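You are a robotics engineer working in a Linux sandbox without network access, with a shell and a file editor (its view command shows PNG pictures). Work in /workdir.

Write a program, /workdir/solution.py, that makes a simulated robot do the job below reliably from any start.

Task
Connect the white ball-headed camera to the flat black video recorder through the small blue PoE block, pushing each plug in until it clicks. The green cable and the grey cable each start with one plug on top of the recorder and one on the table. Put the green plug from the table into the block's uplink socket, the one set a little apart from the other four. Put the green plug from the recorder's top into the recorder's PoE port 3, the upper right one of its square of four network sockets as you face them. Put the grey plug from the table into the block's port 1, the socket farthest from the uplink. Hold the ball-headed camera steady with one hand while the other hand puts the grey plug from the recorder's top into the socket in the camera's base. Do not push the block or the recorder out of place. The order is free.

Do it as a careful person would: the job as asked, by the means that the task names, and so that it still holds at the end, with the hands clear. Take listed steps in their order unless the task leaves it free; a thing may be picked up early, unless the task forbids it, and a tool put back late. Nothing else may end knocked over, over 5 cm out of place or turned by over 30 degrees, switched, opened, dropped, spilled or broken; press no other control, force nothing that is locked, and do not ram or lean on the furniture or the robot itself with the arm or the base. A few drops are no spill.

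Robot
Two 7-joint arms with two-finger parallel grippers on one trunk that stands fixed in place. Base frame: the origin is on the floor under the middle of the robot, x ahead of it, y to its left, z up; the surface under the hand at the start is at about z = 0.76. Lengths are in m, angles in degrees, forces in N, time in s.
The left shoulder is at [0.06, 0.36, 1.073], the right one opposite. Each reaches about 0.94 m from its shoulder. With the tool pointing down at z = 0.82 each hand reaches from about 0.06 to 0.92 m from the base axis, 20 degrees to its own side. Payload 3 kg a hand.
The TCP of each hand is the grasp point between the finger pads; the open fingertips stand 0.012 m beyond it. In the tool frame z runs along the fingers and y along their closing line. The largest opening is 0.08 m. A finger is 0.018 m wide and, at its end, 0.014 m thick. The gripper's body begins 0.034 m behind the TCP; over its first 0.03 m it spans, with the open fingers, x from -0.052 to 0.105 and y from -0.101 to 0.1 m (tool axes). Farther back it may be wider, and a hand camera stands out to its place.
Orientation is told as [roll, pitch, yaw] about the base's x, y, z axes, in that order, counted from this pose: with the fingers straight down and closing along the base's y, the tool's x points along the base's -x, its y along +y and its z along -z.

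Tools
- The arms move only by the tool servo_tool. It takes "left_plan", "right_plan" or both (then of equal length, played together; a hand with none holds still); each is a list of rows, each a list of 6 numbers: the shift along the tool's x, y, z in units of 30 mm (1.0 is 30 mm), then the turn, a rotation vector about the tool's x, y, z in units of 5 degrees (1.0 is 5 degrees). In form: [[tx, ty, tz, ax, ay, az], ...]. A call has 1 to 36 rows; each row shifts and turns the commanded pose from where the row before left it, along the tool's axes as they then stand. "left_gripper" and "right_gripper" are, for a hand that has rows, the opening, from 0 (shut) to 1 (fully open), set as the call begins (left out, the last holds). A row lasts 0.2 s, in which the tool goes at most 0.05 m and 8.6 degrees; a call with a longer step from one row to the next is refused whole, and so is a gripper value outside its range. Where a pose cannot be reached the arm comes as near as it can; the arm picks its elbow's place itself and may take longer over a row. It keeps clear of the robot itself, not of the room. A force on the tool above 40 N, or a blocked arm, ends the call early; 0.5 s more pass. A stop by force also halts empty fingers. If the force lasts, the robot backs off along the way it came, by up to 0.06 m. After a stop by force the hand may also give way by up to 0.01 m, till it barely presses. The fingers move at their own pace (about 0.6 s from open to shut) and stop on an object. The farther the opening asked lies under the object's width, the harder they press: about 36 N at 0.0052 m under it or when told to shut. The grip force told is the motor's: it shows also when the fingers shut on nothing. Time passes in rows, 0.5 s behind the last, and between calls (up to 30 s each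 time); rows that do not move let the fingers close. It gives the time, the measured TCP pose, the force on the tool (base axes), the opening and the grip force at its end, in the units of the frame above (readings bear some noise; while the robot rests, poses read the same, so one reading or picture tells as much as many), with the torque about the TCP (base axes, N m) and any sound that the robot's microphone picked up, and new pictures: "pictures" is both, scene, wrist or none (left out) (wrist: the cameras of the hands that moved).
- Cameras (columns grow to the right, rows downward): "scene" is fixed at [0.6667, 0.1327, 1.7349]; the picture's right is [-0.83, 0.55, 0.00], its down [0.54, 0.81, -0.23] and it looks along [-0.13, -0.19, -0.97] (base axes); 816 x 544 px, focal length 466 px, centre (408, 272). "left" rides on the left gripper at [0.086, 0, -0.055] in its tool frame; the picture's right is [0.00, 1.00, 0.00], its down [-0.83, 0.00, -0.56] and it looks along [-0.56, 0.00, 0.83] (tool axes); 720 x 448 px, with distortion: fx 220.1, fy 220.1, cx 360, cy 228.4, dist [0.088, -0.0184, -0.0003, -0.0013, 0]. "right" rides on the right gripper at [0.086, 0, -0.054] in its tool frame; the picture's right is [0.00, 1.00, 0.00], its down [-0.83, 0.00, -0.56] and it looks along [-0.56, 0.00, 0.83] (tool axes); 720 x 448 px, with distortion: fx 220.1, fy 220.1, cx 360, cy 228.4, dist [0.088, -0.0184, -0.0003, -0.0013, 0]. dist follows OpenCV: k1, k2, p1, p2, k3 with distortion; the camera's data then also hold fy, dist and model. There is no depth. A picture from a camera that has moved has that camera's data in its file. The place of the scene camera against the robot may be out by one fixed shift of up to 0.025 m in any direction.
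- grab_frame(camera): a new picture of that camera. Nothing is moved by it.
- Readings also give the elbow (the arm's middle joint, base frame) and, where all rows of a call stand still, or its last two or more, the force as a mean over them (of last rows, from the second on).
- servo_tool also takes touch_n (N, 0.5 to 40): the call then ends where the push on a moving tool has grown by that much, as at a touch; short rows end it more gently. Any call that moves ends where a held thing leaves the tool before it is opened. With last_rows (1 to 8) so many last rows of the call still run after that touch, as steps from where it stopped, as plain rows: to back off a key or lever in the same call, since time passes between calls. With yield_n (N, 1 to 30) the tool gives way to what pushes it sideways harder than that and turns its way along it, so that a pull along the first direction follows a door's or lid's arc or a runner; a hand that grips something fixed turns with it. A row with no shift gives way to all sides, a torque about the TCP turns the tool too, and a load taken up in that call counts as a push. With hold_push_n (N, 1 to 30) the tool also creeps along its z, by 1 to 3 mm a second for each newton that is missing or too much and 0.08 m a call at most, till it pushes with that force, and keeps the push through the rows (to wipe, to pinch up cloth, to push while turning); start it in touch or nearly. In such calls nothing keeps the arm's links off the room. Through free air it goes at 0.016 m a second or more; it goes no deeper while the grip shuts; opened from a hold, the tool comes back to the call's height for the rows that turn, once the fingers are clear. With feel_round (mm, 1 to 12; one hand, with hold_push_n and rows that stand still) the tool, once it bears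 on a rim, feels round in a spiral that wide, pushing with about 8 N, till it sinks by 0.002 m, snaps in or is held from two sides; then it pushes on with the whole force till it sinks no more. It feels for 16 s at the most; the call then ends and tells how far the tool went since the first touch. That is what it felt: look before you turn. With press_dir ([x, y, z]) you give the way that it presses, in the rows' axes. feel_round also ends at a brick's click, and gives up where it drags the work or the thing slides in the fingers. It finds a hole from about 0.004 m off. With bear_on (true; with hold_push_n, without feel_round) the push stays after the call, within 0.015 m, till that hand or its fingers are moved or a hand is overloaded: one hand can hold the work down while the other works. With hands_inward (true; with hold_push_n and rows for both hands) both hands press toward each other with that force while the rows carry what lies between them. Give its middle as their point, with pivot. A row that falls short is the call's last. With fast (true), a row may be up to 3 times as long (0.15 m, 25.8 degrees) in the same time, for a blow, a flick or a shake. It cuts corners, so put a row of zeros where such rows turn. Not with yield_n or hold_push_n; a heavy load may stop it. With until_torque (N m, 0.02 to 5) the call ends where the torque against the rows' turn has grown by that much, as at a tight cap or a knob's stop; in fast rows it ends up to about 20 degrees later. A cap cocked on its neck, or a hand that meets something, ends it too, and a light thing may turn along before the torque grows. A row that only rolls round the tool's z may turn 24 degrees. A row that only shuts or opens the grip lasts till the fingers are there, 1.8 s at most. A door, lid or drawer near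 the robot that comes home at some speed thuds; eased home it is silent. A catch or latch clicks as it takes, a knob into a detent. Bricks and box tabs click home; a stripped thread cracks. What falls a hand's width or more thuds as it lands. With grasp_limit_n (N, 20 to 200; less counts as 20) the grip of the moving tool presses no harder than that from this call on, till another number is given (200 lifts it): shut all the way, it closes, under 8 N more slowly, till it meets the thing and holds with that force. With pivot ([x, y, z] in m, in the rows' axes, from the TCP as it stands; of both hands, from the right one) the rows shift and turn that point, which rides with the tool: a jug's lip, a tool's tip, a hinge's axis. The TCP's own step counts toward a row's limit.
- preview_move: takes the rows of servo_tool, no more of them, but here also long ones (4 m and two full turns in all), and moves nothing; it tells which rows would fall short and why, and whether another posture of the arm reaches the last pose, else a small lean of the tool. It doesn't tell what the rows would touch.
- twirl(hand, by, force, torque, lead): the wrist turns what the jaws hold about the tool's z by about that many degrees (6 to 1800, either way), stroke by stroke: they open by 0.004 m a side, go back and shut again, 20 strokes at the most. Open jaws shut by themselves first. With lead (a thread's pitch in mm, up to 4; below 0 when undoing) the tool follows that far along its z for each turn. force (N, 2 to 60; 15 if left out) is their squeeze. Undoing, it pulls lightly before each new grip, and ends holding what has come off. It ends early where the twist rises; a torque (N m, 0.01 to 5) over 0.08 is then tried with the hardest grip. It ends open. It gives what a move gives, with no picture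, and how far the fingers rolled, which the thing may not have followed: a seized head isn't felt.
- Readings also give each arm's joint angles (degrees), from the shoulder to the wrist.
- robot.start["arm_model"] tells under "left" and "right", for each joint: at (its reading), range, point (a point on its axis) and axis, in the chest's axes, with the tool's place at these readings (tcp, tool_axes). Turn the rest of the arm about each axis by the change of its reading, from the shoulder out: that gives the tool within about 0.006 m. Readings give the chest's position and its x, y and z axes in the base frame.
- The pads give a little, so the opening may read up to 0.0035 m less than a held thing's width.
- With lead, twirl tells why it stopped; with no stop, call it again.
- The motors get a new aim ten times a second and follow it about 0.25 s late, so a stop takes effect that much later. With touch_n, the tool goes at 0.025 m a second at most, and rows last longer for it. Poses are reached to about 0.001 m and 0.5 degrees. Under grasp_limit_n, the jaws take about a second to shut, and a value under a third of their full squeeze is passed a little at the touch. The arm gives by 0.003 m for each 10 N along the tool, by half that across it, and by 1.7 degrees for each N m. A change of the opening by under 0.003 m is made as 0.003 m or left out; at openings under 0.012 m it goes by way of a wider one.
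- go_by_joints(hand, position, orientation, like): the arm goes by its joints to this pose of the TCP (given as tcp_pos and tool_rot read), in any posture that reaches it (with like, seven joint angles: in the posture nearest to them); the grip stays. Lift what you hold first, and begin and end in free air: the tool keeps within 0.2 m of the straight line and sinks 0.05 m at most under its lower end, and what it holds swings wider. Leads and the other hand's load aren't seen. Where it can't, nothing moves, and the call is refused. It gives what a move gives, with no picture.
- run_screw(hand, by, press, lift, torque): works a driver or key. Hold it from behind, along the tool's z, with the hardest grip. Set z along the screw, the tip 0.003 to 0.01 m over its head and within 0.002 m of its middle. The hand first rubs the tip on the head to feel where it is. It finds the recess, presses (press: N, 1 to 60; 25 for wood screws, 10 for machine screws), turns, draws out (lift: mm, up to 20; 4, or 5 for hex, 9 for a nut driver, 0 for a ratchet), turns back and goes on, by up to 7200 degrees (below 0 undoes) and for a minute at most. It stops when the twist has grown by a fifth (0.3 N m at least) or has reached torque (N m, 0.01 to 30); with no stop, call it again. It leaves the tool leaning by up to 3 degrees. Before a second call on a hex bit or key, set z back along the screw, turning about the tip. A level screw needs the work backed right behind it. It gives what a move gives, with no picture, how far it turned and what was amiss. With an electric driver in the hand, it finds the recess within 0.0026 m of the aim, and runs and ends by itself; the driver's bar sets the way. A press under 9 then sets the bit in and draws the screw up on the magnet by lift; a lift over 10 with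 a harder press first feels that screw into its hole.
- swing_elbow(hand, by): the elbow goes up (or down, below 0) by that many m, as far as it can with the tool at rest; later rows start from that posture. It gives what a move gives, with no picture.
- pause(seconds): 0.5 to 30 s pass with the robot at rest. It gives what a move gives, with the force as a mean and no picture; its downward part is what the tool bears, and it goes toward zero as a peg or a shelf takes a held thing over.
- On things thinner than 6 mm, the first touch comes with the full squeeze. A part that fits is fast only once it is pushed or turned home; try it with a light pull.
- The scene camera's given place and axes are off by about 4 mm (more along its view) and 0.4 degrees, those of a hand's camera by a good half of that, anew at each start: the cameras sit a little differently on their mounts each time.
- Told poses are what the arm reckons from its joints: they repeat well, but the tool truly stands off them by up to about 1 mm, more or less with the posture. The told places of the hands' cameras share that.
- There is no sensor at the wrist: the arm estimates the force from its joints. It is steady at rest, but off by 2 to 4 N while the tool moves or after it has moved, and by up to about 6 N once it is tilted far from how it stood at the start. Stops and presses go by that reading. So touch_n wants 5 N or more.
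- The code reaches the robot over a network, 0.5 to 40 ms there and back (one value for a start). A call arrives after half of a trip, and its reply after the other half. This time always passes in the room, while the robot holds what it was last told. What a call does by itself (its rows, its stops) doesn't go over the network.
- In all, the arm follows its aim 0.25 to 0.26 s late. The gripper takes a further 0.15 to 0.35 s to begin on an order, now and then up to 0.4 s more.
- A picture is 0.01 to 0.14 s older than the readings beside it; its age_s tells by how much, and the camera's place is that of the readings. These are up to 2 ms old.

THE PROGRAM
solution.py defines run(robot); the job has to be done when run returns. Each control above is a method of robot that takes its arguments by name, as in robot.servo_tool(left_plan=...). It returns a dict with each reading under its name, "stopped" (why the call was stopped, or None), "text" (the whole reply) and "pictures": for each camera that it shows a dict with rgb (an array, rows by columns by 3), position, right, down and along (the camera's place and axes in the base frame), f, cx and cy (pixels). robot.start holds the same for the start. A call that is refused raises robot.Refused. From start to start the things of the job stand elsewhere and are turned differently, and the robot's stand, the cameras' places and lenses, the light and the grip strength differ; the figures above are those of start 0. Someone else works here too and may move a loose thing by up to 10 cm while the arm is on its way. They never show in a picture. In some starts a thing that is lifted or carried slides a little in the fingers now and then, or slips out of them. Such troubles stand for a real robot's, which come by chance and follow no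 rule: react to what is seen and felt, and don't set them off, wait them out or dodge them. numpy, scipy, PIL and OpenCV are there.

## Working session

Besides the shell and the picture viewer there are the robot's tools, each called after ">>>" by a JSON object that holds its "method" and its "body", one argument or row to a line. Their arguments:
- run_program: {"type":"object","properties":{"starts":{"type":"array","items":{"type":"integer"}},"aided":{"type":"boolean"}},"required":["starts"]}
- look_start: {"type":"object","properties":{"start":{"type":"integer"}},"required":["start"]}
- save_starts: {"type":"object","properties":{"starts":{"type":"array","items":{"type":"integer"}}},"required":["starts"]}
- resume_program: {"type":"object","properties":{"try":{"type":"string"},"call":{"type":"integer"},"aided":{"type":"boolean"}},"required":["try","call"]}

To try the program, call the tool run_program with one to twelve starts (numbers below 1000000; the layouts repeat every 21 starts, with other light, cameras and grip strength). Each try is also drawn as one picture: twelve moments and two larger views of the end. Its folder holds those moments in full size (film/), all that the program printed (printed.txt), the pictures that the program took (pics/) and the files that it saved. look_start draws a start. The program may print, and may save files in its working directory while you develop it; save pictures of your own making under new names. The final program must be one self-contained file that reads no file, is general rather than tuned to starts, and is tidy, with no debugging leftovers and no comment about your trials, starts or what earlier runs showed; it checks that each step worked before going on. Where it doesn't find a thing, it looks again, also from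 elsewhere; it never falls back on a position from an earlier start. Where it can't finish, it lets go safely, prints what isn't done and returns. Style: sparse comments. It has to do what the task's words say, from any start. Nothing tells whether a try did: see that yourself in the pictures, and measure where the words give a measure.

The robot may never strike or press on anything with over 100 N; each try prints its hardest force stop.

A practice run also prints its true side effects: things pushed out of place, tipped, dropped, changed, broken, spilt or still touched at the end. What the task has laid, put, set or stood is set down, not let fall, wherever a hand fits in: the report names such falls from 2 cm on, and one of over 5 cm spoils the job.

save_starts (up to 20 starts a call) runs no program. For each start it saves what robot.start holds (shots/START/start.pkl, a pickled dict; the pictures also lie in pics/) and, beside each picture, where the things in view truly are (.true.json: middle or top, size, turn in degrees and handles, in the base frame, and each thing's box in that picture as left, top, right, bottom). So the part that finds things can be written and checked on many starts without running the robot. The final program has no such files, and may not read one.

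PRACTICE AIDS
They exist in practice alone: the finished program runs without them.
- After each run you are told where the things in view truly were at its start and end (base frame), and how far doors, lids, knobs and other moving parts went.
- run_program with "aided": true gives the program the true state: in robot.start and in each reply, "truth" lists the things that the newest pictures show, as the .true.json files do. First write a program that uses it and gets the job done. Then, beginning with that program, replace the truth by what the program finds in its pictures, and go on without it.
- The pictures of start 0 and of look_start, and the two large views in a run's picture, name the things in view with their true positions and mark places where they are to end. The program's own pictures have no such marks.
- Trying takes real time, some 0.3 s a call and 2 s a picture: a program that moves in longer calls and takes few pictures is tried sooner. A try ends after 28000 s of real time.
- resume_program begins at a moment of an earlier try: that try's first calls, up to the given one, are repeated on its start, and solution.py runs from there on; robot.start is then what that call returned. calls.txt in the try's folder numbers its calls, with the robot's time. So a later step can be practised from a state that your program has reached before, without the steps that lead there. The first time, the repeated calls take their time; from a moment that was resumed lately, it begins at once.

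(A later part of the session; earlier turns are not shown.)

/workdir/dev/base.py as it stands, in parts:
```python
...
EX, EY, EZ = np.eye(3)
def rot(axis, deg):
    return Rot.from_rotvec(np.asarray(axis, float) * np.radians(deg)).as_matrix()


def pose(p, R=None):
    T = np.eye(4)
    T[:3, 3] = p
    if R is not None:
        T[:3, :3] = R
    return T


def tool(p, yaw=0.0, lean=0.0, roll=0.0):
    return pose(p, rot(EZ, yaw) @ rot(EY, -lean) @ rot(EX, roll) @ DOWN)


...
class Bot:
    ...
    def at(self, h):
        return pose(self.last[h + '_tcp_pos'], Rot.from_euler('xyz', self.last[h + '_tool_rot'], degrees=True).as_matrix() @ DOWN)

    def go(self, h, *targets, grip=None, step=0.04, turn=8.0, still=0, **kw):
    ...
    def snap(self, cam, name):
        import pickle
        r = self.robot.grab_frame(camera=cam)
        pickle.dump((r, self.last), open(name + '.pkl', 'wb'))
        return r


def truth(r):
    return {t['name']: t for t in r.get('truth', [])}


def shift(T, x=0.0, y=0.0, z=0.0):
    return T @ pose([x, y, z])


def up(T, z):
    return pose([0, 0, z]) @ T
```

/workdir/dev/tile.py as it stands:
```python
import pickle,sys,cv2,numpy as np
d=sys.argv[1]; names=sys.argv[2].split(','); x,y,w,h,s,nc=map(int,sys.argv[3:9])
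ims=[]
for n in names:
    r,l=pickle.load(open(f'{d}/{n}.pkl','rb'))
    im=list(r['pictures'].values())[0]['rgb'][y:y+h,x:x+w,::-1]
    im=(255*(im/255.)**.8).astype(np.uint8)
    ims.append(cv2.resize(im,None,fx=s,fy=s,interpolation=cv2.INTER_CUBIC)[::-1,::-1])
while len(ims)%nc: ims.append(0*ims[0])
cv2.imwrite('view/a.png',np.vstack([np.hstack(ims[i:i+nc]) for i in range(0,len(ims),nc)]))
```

>>> {"method": "run_program", "body": {
  "starts": [14],
  "aided": true
}}

```text
start 14: the program ran to its end; ended at 102 s after 125 calls; force stops 0; side effects: none; picture: runs/006_start14/film.png
truly, at the start (base frame, m): second green network plug middle [0.72, 0.18, 0.765], turned -90.0 degrees; poe block uplink port middle [0.843, 0.209, 0.774], turned -90.0 degrees; first green network plug middle [0.692, -0.306, 0.813], turned -55.0 degrees; second grey network plug middle [0.69, 0.29, 0.765], turned -90.0 degrees; first poe block port middle [0.843, 0.299, 0.774], turned -90.0 degrees; turret camera middle [0.61, 0.02, 0.776], turned -90.0 degrees; first grey network plug middle [0.67, -0.18, 0.812], turned -90.0 degrees; turret camera network port middle [0.566, 0.02, 0.771], turned -90.0 degrees; recorder poe adapter lead middle [0.541, 0.367, 0.765]; first grey network plug latch middle [0.683, -0.18, 0.816], turned to -0.0 degrees (shut 0.0, open 8.0); camera adapter lead middle [0.59, 0.373, 0.771]; first green network plug latch middle [0.702, -0.298, 0.818], turned to -0.0 degrees (shut 0.0, open 8.0); turret camera head middle [0.617, 0.02, 0.817], turned to -0.0 degrees (shut 0.0, open 60.0); recorder poe power plug middle [0.5, 0.41, 0.765], turned 180.0 degrees; second grey network plug latch middle [0.704, 0.29, 0.77],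 turned to -0.0 degrees (shut 0.0, open 8.0); camera power plug middle [0.67, 0.39, 0.765], turned 180.0 degrees
truly, at the end (base frame, m): second green network plug middle [0.834, 0.215, 0.773], turned -100.0 degrees; poe block uplink port middle [0.851, 0.212, 0.774], turned -100.0 degrees; first green network plug middle [0.611, -0.254, 0.79], turned -55.0 degrees; second grey network plug middle [0.828, 0.283, 0.765], turned -105.0 degrees; first poe block port middle [0.866, 0.301, 0.774], turned -100.0 degrees; turret camera middle [0.617, 0.02, 0.776], turned -89.0 degrees; first grey network plug middle [0.555, 0.019, 0.77], turned -89.0 degrees; turret camera network port middle [0.572, 0.019, 0.771], turned -89.0 degrees; first grey network plug latch middle [0.568, 0.019, 0.775], turned to -0.0 degrees (shut 0.0, open 8.0); turret camera head middle [0.624, 0.02, 0.817], turned to 0.3 degrees (shut 0.0, open 60.0); grey network cable middle [0.635, 0.033, 0.764]; green network cable middle [0.752, -0.104, 0.792]; second blue network plug latch middle [0.811, 0.07, 0.77], turned to -0.0 degrees (shut 0.0, open 8.0); second blue network plug middle [0.825, 0.07, 0.765], turned 90.0 degrees; first blue network plug latch middle [0.811, 0.15, 0.77], turned to -0.0 degrees (shut 0.0, open 8.0); first blue network plug middle [0.825, 0.15, 0.765], turned 90.0 degrees
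truly, parts that move: first grey network plug latch turns from 0 (shut) to 8 (open) degrees: -0 at the start, -0 to -0 on the way, -0 at the end; first green network plug latch turns from 0 (shut) to 8 (open) degrees: -0 at the start, -0 to 1.8 on the way, -0 at the end; turret camera head turns from 0 (shut) to 60 (open) degrees: -0 at the start, -0 to 0.7 on the way, 0.3 at the end; second grey network plug latch turns from 0 (shut) to 8 (open) degrees: -0 at the start, -0 to -0 on the way, -0 at the end; second green network plug latch turns from 0 (shut) to 8 (open) degrees: -0 at the start, -0 to 2 on the way, -0 at the end; first blue network plug latch turns from 0 (shut) to 8 (open) degrees: -0 at the start, -0 to -0 on the way, -0 at the end; second blue network plug latch turns from 0 (shut) to 8 (open) degrees: -0 at the start, -0 to -0 on the way, -0 at the end; recorder power switch turns from -12 (shut) to 12 (open) degrees: -12 at the start, -12 to -12 on the way, -12 at the end
 -0.2] w 0.0125  
    d6 first grey network plug ([0.528, 0.021, 0.771], -90.0, 89, None)
    d6 turret camera network port ([0.566, 0.02, 0.771], -90.0, 90, None)
go right t 90.2 want [0.5355 0.02   0.7807] err [-2.8  1.8 -0.9] 0.5 F [-8.0, 0.2, 2.1] w 0.0125  
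    d7 first grey network plug ([0.539, 0.022, 0.77], -90.0, 89, None)
    d7 turret camera network port ([0.568, 0.02, 0.771], -90.0, 90, None)
go right t 91.0 want [0.5385 0.02   0.7807] err [-3.9  1.8 -0.6] 0.7 F [-11.9, -0.8, 1.2] w 0.0125  
go right t 91.7 want [0.5395 0.02   0.7807] err [-4.5  1.8 -1. ] 0.7 F [-12.1, -0.6, 0.6] w 0.0125  
go right t 92.5 want [0.5405 0.02   0.7807] err [-5.3  1.6 -1.3] 0.7 F [-13.4, 0.0, 0.6] w 0.0125  
go right t 93.2 want [0.5415 0.02   0.7807] err [-5.4  2.  -1.2] 0.8 F [-13.2, -0.8, 1.2] w 0.0125  
go right t 94.0 want [0.5425 0.02   0.7807] err [-5.8  1.9 -1.2] 0.8 F [-15.0, 0.0, 0.4] w 0.0125  
t: 94.0
left_tcp_pos: [0.6211, 0.0207, 0.8259]
left_tool_rot: [0.1, -9.2, -180.0]
left_force: [9.3, -0.1, 2.3]
left_moment: [0.07, -0.34, -0.12]
left_width: 0.0699
left_grasp_force: 33.1
left_joint angles: [3.7, 46.1, 31.3, 94.0, -21.6, 55.0, -137.7]
left_elbow: [0.3331, 0.3, 1.2409]
right_tcp_pos: 
go right t 94.7 want [0.5435 0.02   0.7807] err [-2.   1.4 -1.3] 0.3 F [-19.8, 1.3, -2.6] w 0.0125  
go right t 95.5 want [0.5445 0.02   0.7807] err [-2.8  1.2 -1.6] 0.3 F [-20.7, 0.3, -2.4] w 0.0125  
go right t 96.5 want [0.5455 0.02   0.7807] err [ 1.5 -0.6 -1.4] 0.4 F [-10.7, 0.1, -2.9] w 0.0125  snap
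    d8 first grey network plug ([0.553, 0.02, 0.77], -90.0, 92, None)
    d8 turret camera network port ([0.571, 0.02, 0.772], -90.0, 92, None)
go right t 98.1 want [0.5455 0.02   0.7807] err [ 3.1 -0.5 -0.2] 0.3 F [-8.7, -0.7, -1.2] w 0.0205  
go right t 98.9 want [0.5455 0.02   0.8407] err [  3.1  -0.5 -60.2] 0.4 F [-8.8, -0.7, -1.1] w 0.0205  
t: 98.9
left_tcp_pos: [0.6194, 0.0207, 0.8244]
left_tool_rot: [0.1, -9.5, -180.0]
left_force: [7.4, 0.3, 0.6]
left_moment: [0.18, -0.15, 0.07]
left_width: 0.0699
left_grasp_force: 33.2
left_joint angles: [3.7, 46.2, 31.4, 94.1, -21.5, 55.1, -137.7]
left_elbow: [0.3341, 0.2991, 1.241]
right_tcp_pos: 
    d9 first grey network plug ([0.552, 0.02, 0.77], -90.0, 91, None)
    d9 turret camera network port ([0.569, 0.02, 0.771], -90.0, 91, None)
go left t 100.7 want [0.617 0.02  0.823] err [0.  0.3 0. ] 0.1 F [-0.9, 0.9, 0.0] w 0.08  
go left t 101.8 want [0.617 0.02  0.923] err [ 0.4 -0.1  0.2] 0.1 F [-1.9, -0.3, -1.6] w 0.08
```

```bash
cd /workdir; sed 's/ network//;s/, None)/)/;s/^go //' runs/006_start14/printed.txt | head -135 | grep -v '^    [a-d][0124]' | cut -c1-130
```

```text
left t 2.5 want [0.7135 0.18   0.8457] err [-0.4  0.1 -0. ] 0.2 F [-1.5, 1.2, -0.4] w 0.0325  
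left t 3.5 want [0.7135 0.18   0.8007] err [-0.2 -0.3  0.8] 0.1 F [-0.5, -0.2, -0.4] w 0.0325  
left t 4.7 want [0.7135 0.18   0.7757] err [ 0.7 -0.5  0.4] 0.0 F [0.0, 1.3, 0.5] w 0.0325  
left t 6.5 want [0.7135 0.18   0.7757] err [ 0.5 -0.2 -0. ] 0.0 F [-0.3, 1.2, -1.0] w 0.0125  
    a3 second green plug ([0.72, 0.179, 0.765], -90.0, 90)
left t 8.3 want [0.7685 0.209  0.8137] err [ 0.  -1.3  0.4] 0.1 F [-1.5, 1.5, -0.5] w 0.0125  
left t 9.3 want [0.7785 0.209  0.7957] err [ 0.  -0.4  0.2] 0.0 F [-0.8, -0.1, -0.7] w 0.0125  
    a5 second green plug ([0.785, 0.208, 0.785], -90.0, 90)
    a5 poe block uplink port ([0.843, 0.209, 0.774], -90.0, 90)
left t 10.5 want [0.7985 0.209  0.7837] err [ 0.1 -0.6 -0.2] 0.0 F [-1.6, 1.5, -0.7] w 0.0125  
    a6 second green plug ([0.805, 0.208, 0.773], -90.0, 90)
    a6 poe block uplink port ([0.843, 0.209, 0.774], -90.0, 90)
left t 12.1 want [0.8125 0.209  0.7837] err [-0.4 -0.5 -0.2] 0.0 F [-2.2, 0.5, 0.9] w 0.0125  
    a7 second green plug ([0.819, 0.207, 0.773], -90.0, 90)
    a7 poe block uplink port ([0.846, 0.208, 0.774], -88.0, 90)
left t 12.9 want [0.8155 0.209  0.7837] err [ 0.  -0.8 -0.1] 0.0 F [-1.4, 0.4, 0.5] w 0.0125  
left t 13.6 want [0.8165 0.209  0.7837] err [ 0.  -0.2 -0.1] 0.0 F [-1.4, 0.2, 0.2] w 0.0125  
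left t 14.4 want [0.8175 0.209  0.7837] err [-0.1 -0.2 -0.2] 0.0 F [-2.5, 0.2, -0.5] w 0.0125  
left t 15.1 want [0.8185 0.209  0.7837] err [ 0.1 -0.6 -0.2] 0.0 F [-2.5, 1.1, -1.0] w 0.0125  
left t 15.9 want [0.8195 0.209  0.7837] err [-0.4 -0.3 -0.2] 0.1 F [-2.6, 0.1, -1.0] w 0.0125  
left t 16.6 want [0.8205 0.209  0.7837] err [-0.1 -0.2 -0.2] 0.0 F [-2.3, -0.2, -0.8] w 0.0125  
left t 17.4 want [0.8215 0.209  0.7837] err [-0.1 -0.4  0.1] 0.1 F [-0.3, 0.5, -1.4] w 0.0125  snap
    a8 second green plug ([0.828, 0.208, 0.773], -90.0, 90)
    a8 poe block uplink port ([0.846, 0.208, 0.774], -90.0, 90)
left t 19.1 want [0.8215 0.209  0.7837] err [ 0.  -0.4  0.1] 0.1 F [-0.6, 0.1, -1.3] w 0.0205  
left t 20.1 want [0.8215 0.209  0.8437] err [ 0.  -0.4 -0.2] 0.0 F [-1.1, 1.1, -1.3] w 0.0205  
    a9 second green plug ([0.828, 0.208, 0.773], -90.0, 90)
    a9 poe block uplink port ([0.846, 0.208, 0.774], -90.0, 90)
left t 21.7 want [0.6835 0.29   0.8457] err [-0.8 -0.2 -0.2] 0.1 F [-1.0, -0.7, -0.5] w 0.0325  
left t 22.7 want [0.6835 0.29   0.8007] err [ 0.5 -0.1  0.1] 0.1 F [-0.5, 0.6, -1.0] w 0.0325  
left t 23.9 want [0.6835 0.29   0.7757] err [ 0.3 -0.5 -0.6] 0.0 F [-1.3, -1.3, 0.7] w 0.0325  
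left t 25.7 want [0.6835 0.29   0.7757] err [ 0.2 -0.4 -0.6] 0.0 F [-1.5, -0.4, 0.5] w 0.0125  
    b3 second grey plug ([0.691, 0.289, 0.765], -91.0, 89)
left t 27.7 want [0.7705 0.298  0.8137] err [ 0.3  0.1 -0.8] 0.1 F [-1.1, 1.3, 0.6] w 0.0125  
left t 28.7 want [0.7805 0.298  0.7957] err [ 0.4 -0.4 -0.7] 0.1 F [0.8, 0.6, 0.9] w 0.0125  
    b5 second grey plug ([0.788, 0.297, 0.785], -91.0, 89)
    b5 first poe block port ([0.845, 0.298, 0.774], -90.0, 90)
left t 29.9 want [0.8005 0.298  0.7837] err [ 0.3 -0.4 -0.2] 0.1 F [-1.3, 0.8, -0.2] w 0.0125  
    b6 second grey plug ([0.808, 0.297, 0.773], -91.0, 89)
    b6 first poe block port ([0.845, 0.298, 0.774], -90.0, 90)
left t 31.5 want [0.8145 0.298  0.7837] err [ 0.4  0.3 -0.5] 0.2 F [-1.8, 2.1, -0.4] w 0.0125  
    b7 second grey plug ([0.822, 0.297, 0.773], -90.0, 89)
    b7 first poe block port ([0.852, 0.299, 0.774], -93.0, 90)
left t 32.3 want [0.8175 0.298  0.7837] err [ 0.4  0.1 -0.2] 0.0 F [-3.0, 1.4, 0.1] w 0.0125  
left t 33.0 want [0.8185 0.298  0.7837] err [ 0.2 -0.2 -0.6] 0.1 F [-4.3, 1.3, 0.0] w 0.0125  
left t 33.8 want [0.8195 0.298  0.7837] err [ 0.3 -0.4 -0.1] 0.0 F [-4.0, 1.9, -0.9] w 0.0125  
left t 34.5 want [0.8205 0.298  0.7837] err [ 0.5 -0.4  0.1] 0.0 F [-3.2, 1.2, -0.9] w 0.0125  
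left t 35.3 want [0.8215 0.298  0.7837] err [ 0.5 -0.4  0.2] 0.0 F [-3.2, 0.7, -0.4] w 0.0125  
left t 36.0 want [0.8225 0.298  0.7837] err [ 0.2 -0.6  0.2] 0.0 F [-2.8, 1.2, -0.3] w 0.0125  
left t 36.8 want [0.8235 0.298  0.7837] err [-0.2 -0.1 -0.4] 0.1 F [-3.1, -0.4, -1.0] w 0.0125  
left t 37.5 want [0.8245 0.298  0.7837] err [-0.1  0.2 -0.3] 0.1 F [-2.9, 0.5, -0.1] w 0.0125  
left t 38.2 want [0.8255 0.298  0.7837] err [-0.2 -0.3 -0.1] 0.0 F [-3.4, 0.1, -0.3] w 0.0125  
left t 39.0 want [0.8265 0.298  0.7837] err [-0.2 -0.1  0.1] 0.1 F [-2.7, 0.1, -0.4] w 0.0125  
left t 39.7 want [0.8275 0.298  0.7837] err [ 0.2 -0.2  0.1] 0.0 F [-2.5, 0.5, -0.2] w 0.0125  
    b8 second grey plug ([0.834, 0.297, 0.774], -91.0, 89)
    b8 first poe block port ([0.866, 0.301, 0.774], -100.0, 90)
left t 41.5 want [0.8275 0.298  0.7837] err [-0.1 -0.5 -0.5] 0.0 F [-1.3, 0.4, -0.4] w 0.0205  
left t 42.5 want [0.8275 0.298  0.8437] err [ 0.5 -0.6 -1.1] 0.1 F [-0.5, 1.5, -1.2] w 0.0205  
    b9 second grey plug ([0.828, 0.283, 0.765], -105.0, 91)
    b9 first poe block port ([0.866, 0.301, 0.774], -100.0, 90)
left t 44.9 want [0.55 0.25 1.  ] err [ 0.5  0.1 -1.2] 0.2 F [-0.7, -0.6, 0.2] w 0.0205  
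right t 46.6 want [ 0.55 -0.25  0.9 ] err [ 0.  -0.6  0.1] 0.1 F [-1.3, 0.4, -1.3] w 0.08  
right t 48.4 want [ 0.6857 -0.3097  0.8937] err [ 0.2 -0.4  0.1] 0.3 F [-1.0, 0.3, -0.5] w 0.0324  
right t 49.4 want [ 0.6857 -0.3097  0.8487] err [-0.1  0.7  0.1] 0.2 F [-0.8, 0.3, 0.9] w 0.0324  
right t 50.6 want [ 0.6857 -0.3097  0.8237] err [ 0.7  0.5 -0.2] 0.1 F [-0.8, -0.6, 0.9] w 0.0324  
right t 52.4 want [ 0.6857 -0.3097  0.8237] err [ 0.5  0.5 -0.4] 0.2 F [-0.9, -0.6, 0.8] w 0.0125  
    c3 first green plug ([0.691, -0.305, 0.813], -54.0, 94)
right t 54.8 want [ 0.564  -0.2867  0.8537] err [ 0.5  0.3 -0.5] 0.2 F [-1.1, -0.2, -1.4] w 0.0125  
right t 56.2 want [ 0.5722 -0.281   0.8127] err [-0.2  0.9 -0.9] 0.1 F [-0.8, 0.6, 0.3] w 0.0125  
    c5 first green plug ([0.577, -0.277, 0.801], -54.0, 94)
    c5 third poe port None
right t 57.4 want [ 0.5885 -0.2695  0.8007] err [-0.1  0.4 -0.3] 0.1 F [-0.6, 0.1, -1.1] w 0.0125  
    c6 first green plug ([0.594, -0.265, 0.789], -54.0, 94)
    c6 third poe port ([0.625, -0.244, 0.791], -55.0, 90)
right t 59.0 want [ 0.6    -0.2615  0.8007] err [ 0.3 -0.1 -0.6] 0.2 F [-1.5, -1.8, -2.7] w 0.0125  
    c7 first green plug ([0.605, -0.258, 0.789], -55.0, 94)
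    c7 third poe port ([0.625, -0.244, 0.791], -55.0, 90)
right t 59.8 want [ 0.6025 -0.2598  0.8007] err [-0.1 -0.1 -1. ] 0.2 F [-1.8, -3.5, -0.9] w 0.0125  
right t 60.5 want [ 0.6033 -0.2592  0.8007] err [-0.7 -0.5 -0.9] 0.2 F [-1.6, -3.5, -2.5] w 0.0125  
right t 61.2 want [ 0.6041 -0.2586  0.8007] err [-0.3 -0.4 -0.8] 0.2 F [-0.9, -3.9, -1.6] w 0.0125  
right t 62.0 want [ 0.6049 -0.2581  0.8007] err [-1.  -0.8 -0.6] 0.2 F [-0.8, -4.4, -3.4] w 0.0125  
right t 62.8 want [ 0.6057 -0.2575  0.8007] err [-0.2 -0.3  0.6] 0.2 F [-2.5, -4.2, 0.3] w 0.0125  snap
    c8 first green plug ([0.611, -0.254, 0.79], -55.0, 90)
    c8 third poe port ([0.625, -0.244, 0.791], -55.0, 90)
right t 64.5 want [ 0.6057 -0.2575  0.8007] err [-0.2  1.  -0.5] 0.2 F [-0.7, -0.6, -0.3] w 0.0205  
right t 65.5 want [ 0.6057 -0.2575  0.8607] err [-0.5  0.2 -1. ] 0.3 F [-1.0, 1.1, -0.6] w 0.0205  
    c9 first green plug ([0.611, -0.254, 0.79], -55.0, 90)
    c9 third poe port ([0.625, -0.244, 0.791], -55.0, 90)
right t 66.5 want [ 0.6057 -0.2575  0.9007] err [-0.4  0.2 -0.6] 0.2 F [-0.8, 0.2, -1.7] w 0.0205  
right t 68.2 want [ 0.6635 -0.18    0.8927] err [0.4 0.8 0.1] 0.3 F [-0.4, 1.3, -0.9] w 0.0325  
right t 69.2 want [ 0.6635 -0.18    0.8477] err [ 0.1  0.6 -0.4] 0.3 F [-2.2, -0.2, -0.4] w 0.0325  
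right t 70.4 want [ 0.6635 -0.18    0.8227] err [0.3 0.6 0.1] 0.3 F [-1.7, 0.7, 0.2] w 0.0325  
right t 72.2 want [ 0.6635 -0.18    0.8227] err [ 0.4  0.5 -0.9] 0.4 F [-1.3, -0.4, 0.1] w 0.0125  
    d3 first grey plug ([0.67, -0.179, 0.812], -90.0, 89)
right t 76.0 want [0.4915 0.02   0.8527] err [ 0.4  0.4 -0.2] 0.3 F [-0.4, -1.1, -1.2] w 0.0125  
left t 81.2 want [0.65 0.2  0.95] err [0.  0.1 0. ] 0.2 F [-1.8, 0.5, 2.1] w 0.08  
left t 82.7 want [0.617 0.02  0.903] err [ 0.1  0.2 -0.3] 0.1 F [-0.8, 0.7, -0.5] w 0.08  
left t 84.1 want [0.617 0.02  0.823] err [-0.1 -0.2  0. ] 0.1 F [-1.4, -0.9, 1.1] w 0.08  
left t 85.9 want [0.617 0.02  0.823] err [ 0.2  0.3 -0.1] 0.1 F [-1.7, -1.4, 0.6] w 0.0699  
    h2 turret camera ([0.61, 0.02, 0.777], -90.0, 0)
    h2 turret camera head ([0.618, 0.02, 0.817], None, None, -0.0)
[3.6, 46.3, 31.5, 94.1, -21.4, 55.3, -137.8]
right t 87.4 want [0.5015 0.02   0.7927] err [ 0.   0.6 -0.6] 0.4 F [-1.2, -0.4, 0.3] w 0.0125  
    d5 first grey plug ([0.507, 0.021, 0.782], -90.0, 89)
    d5 turret camera port None
right t 88.6 want [0.5215 0.02   0.7807] err [ 0.1  0.6 -0. ] 0.4 F [-1.4, 0.4, -0.2] w 0.0125  
    d6 first grey plug ([0.528, 0.021, 0.771], -90.0, 89)
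    d6 turret camera port ([0.566, 0.02, 0.771], -90.0, 90)
right t 90.2 want [0.5355 0.02   0.7807] err [-2.8  1.8 -0.9] 0.5 F [-8.0, 0.2, 2.1] w 0.0125  
    d7 first grey plug ([0.539, 0.022, 0.77], -90.0, 89)
    d7 turret camera port ([0.568, 0.02, 0.771], -90.0, 90)
right t 91.0 want [0.5385 0.02   0.7807] err [-3.9  1.8 -0.6] 0.7 F [-11.9, -0.8, 1.2] w 0.0125  
right t 91.7 want [0.5395 0.02   0.7807] err [-4.5  1.8 -1. ] 0.7 F [-12.1, -0.6, 0.6] w 0.0125  
right t 92.5 want [0.5405 0.02   0.7807] err [-5.3  1.6 -1.3] 0.7 F [-13.4, 0.0, 0.6] w 0.0125  
right t 93.2 want [0.5415 0.02   0.7807] err [-5.4  2.  -1.2] 0.8 F [-13.2, -0.8, 1.2] w 0.0125  
```

View /workdir/runs/006_start14/film.png

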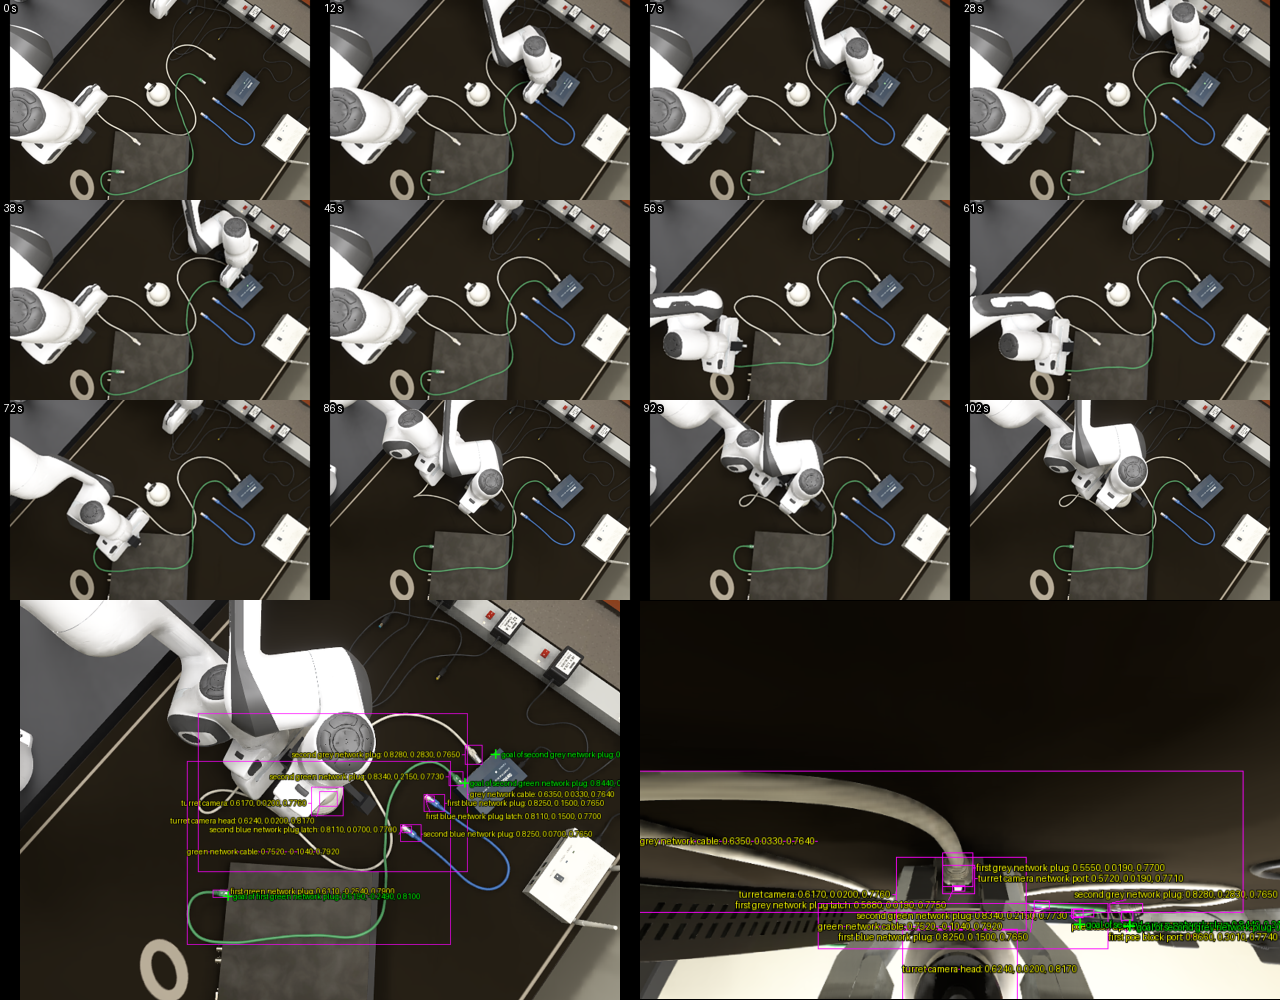

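```bash
cd /workdir; python3 dev/tile.py runs/006_start14 a2,a3,a5,a6,b3,b5,b6,b7,c3,c6,d5,d6 310 250 100 115 4 4
```

```text
(no output)
```

View /workdir/view/a.png

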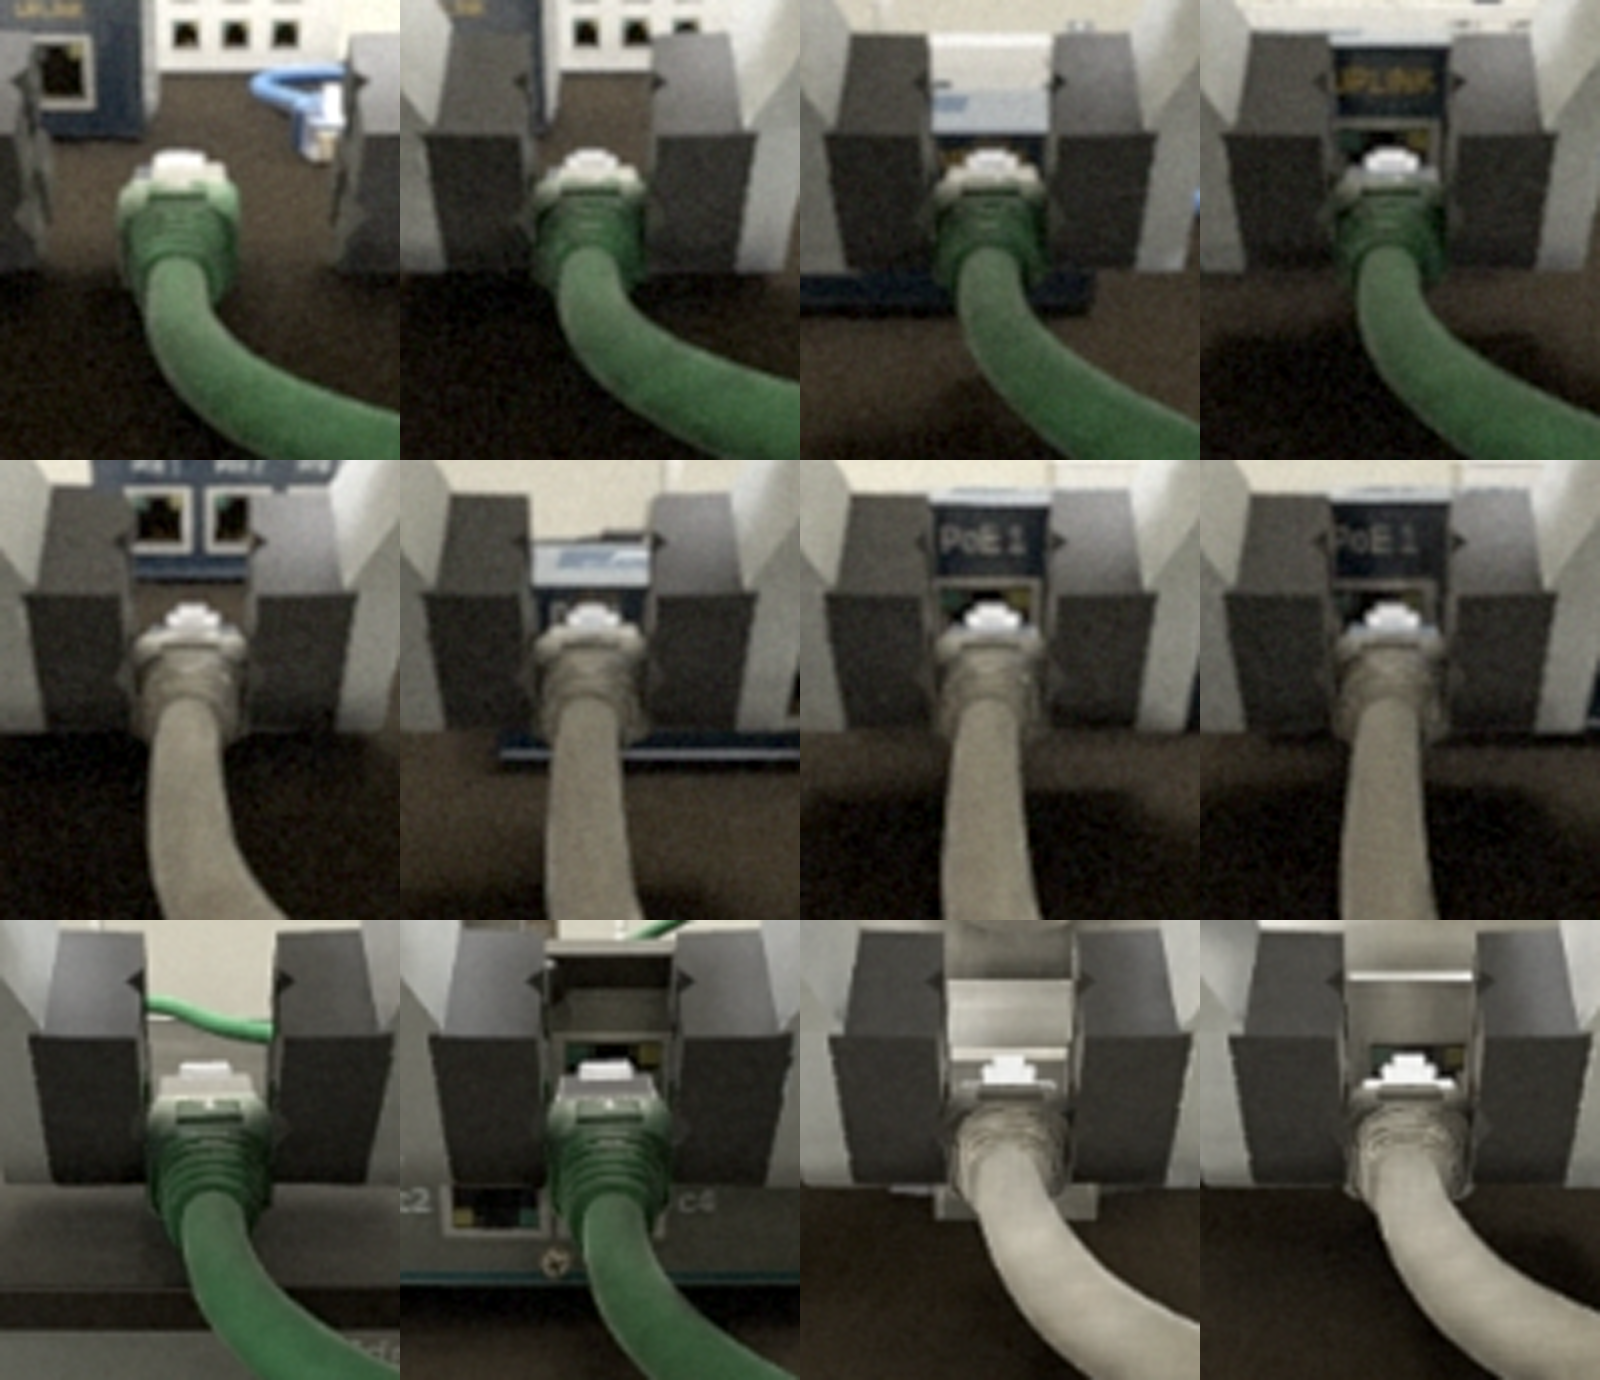

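```bash
cd /workdir; cat > dev/e5.py <<'E'
KNOWN = {}
def look(b, cam, name, plug=None):
    T = truth(b.snap(cam, name)); KNOWN.update(T)
    t = T.get(plug)
    if t:
        A = b.at(cam)
        print('  REL', name, np.round(1000 * A[:3, :3].T @ (np.array(t['centre']) - A[:3, 3]), 1), t['yaw'], t['tilt'], b.last[cam + '_width'])

def frame(n):
    t = KNOWN[n]
    return pose(t['centre'], rot(EZ, t['yaw'] + 90))

def grip_pose(lean):
    a = np.radians(lean)
    return tool([-0.0065, 0, 0.012 * np.cos(a) + 0.009 * np.sin(a) - 0.004], 0, lean)

def carry(b, h, tag, plug, port, lean):
    G = grip_pose(lean)
    P = frame(plug)
    b.go(h, P @ tool([0.0, 0, 0.08], 0, 0), grip=1)
    look(b, h, tag + '0', plug)
    P = frame(plug)
    b.go(h, P @ tool([0.02, 0, 0.035], 0, 0))
    look(b, h, tag + '1', plug)
    P = frame(plug)
    b.go(h, up(P @ G, 0.015), P @ G, step=0.02, grip=0.4)
    look(b, h, tag + '2', plug)
    b.go(h, grip=0.0, still=4)
    look(b, h, tag + '3', plug)
    S = shift(frame(port), -0.018, 0, -0.001)
    hi = max(P[2, 3], S[2, 3]) + 0.03
    b.go(h, up(P @ G, hi - P[2, 3]), up(shift(S, -0.05) @ G, hi - S[2, 3]), step=0.02)
    look(b, h, tag + '4', plug)
    S = shift(frame(port), -0.018, 0, -0.001)
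    b.go(h, shift(S, -0.025, 0, 0.022) @ G, step=0.02)
    look(b, h, tag + '5', plug)
    b.go(h, shift(S, -0.035) @ G, step=0.02)
    look(b, h, tag + '6', plug)
    b.go(h, shift(S, -0.016) @ G, step=0.01)
    look(b, h, tag + '7', plug)
    b.go(h, shift(S, -0.05) @ G, up(shift(S, -0.05) @ G, hi - S[2, 3]), up(P @ G, hi - P[2, 3]), up(P @ G, 0.003), step=0.03)
    look(b, h, tag + '8', plug)
    b.go(h, grip=0.3, still=3)
    b.go(h, up(b.aim[h], 0.08))

def run(robot):
    b = Bot(robot)
    KNOWN.update(truth(robot.start))
    b.go('left', tool([0.62, 0.22, 1.0], 0, -8))
    b.go('right', tool([0.62, -0.2, 1.0], 0, -8))
    look(b, 'left', 's0'); look(b, 'right', 's1'); look(b, 'scene', 's2')
    far = KNOWN['poe block uplink port']['centre'][0] > 0.92
    S = frame('poe block uplink port')
    b.go('left', S @ tool([-0.06, 0.045, 0.06], 0, 25 if far else 10))
    look(b, 'left', 's3')
    carry(b, 'left', 'b', 'second grey network plug', 'first poe block port', 30 if far else 15)
    b.go('left', tool([0.55, 0.3, 1.0]))
    if 'third poe port' not in KNOWN:
        b.go('right', frame('first green network plug') @ tool([-0.1, 0.09, 0.08])); look(b, 'right', 'x')
    b.go('right', frame('third poe port') @ tool([-0.05, 0.0, 0.07], 0, 10), grip=1)
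    look(b, 'right', 's4')
    carry(b, 'right', 'c', 'first green network plug', 'third poe port', 12)
    C = frame('turret camera')
    b.go('right', tool(C[:3, 3] + [0, -0.1, 0.15]), tool(C[:3, 3] + [0.07, 0, 0.15]), grip=1)
    look(b, 'right', 's5')
    if abs(KNOWN['turret camera']['yaw'] + 90) < 30:
        carry(b, 'right', 'd', 'first grey network plug', 'turret camera network port', 18)
E
cat dev/base.py dev/e5.py > solution.py
```

```text
(no output)
```

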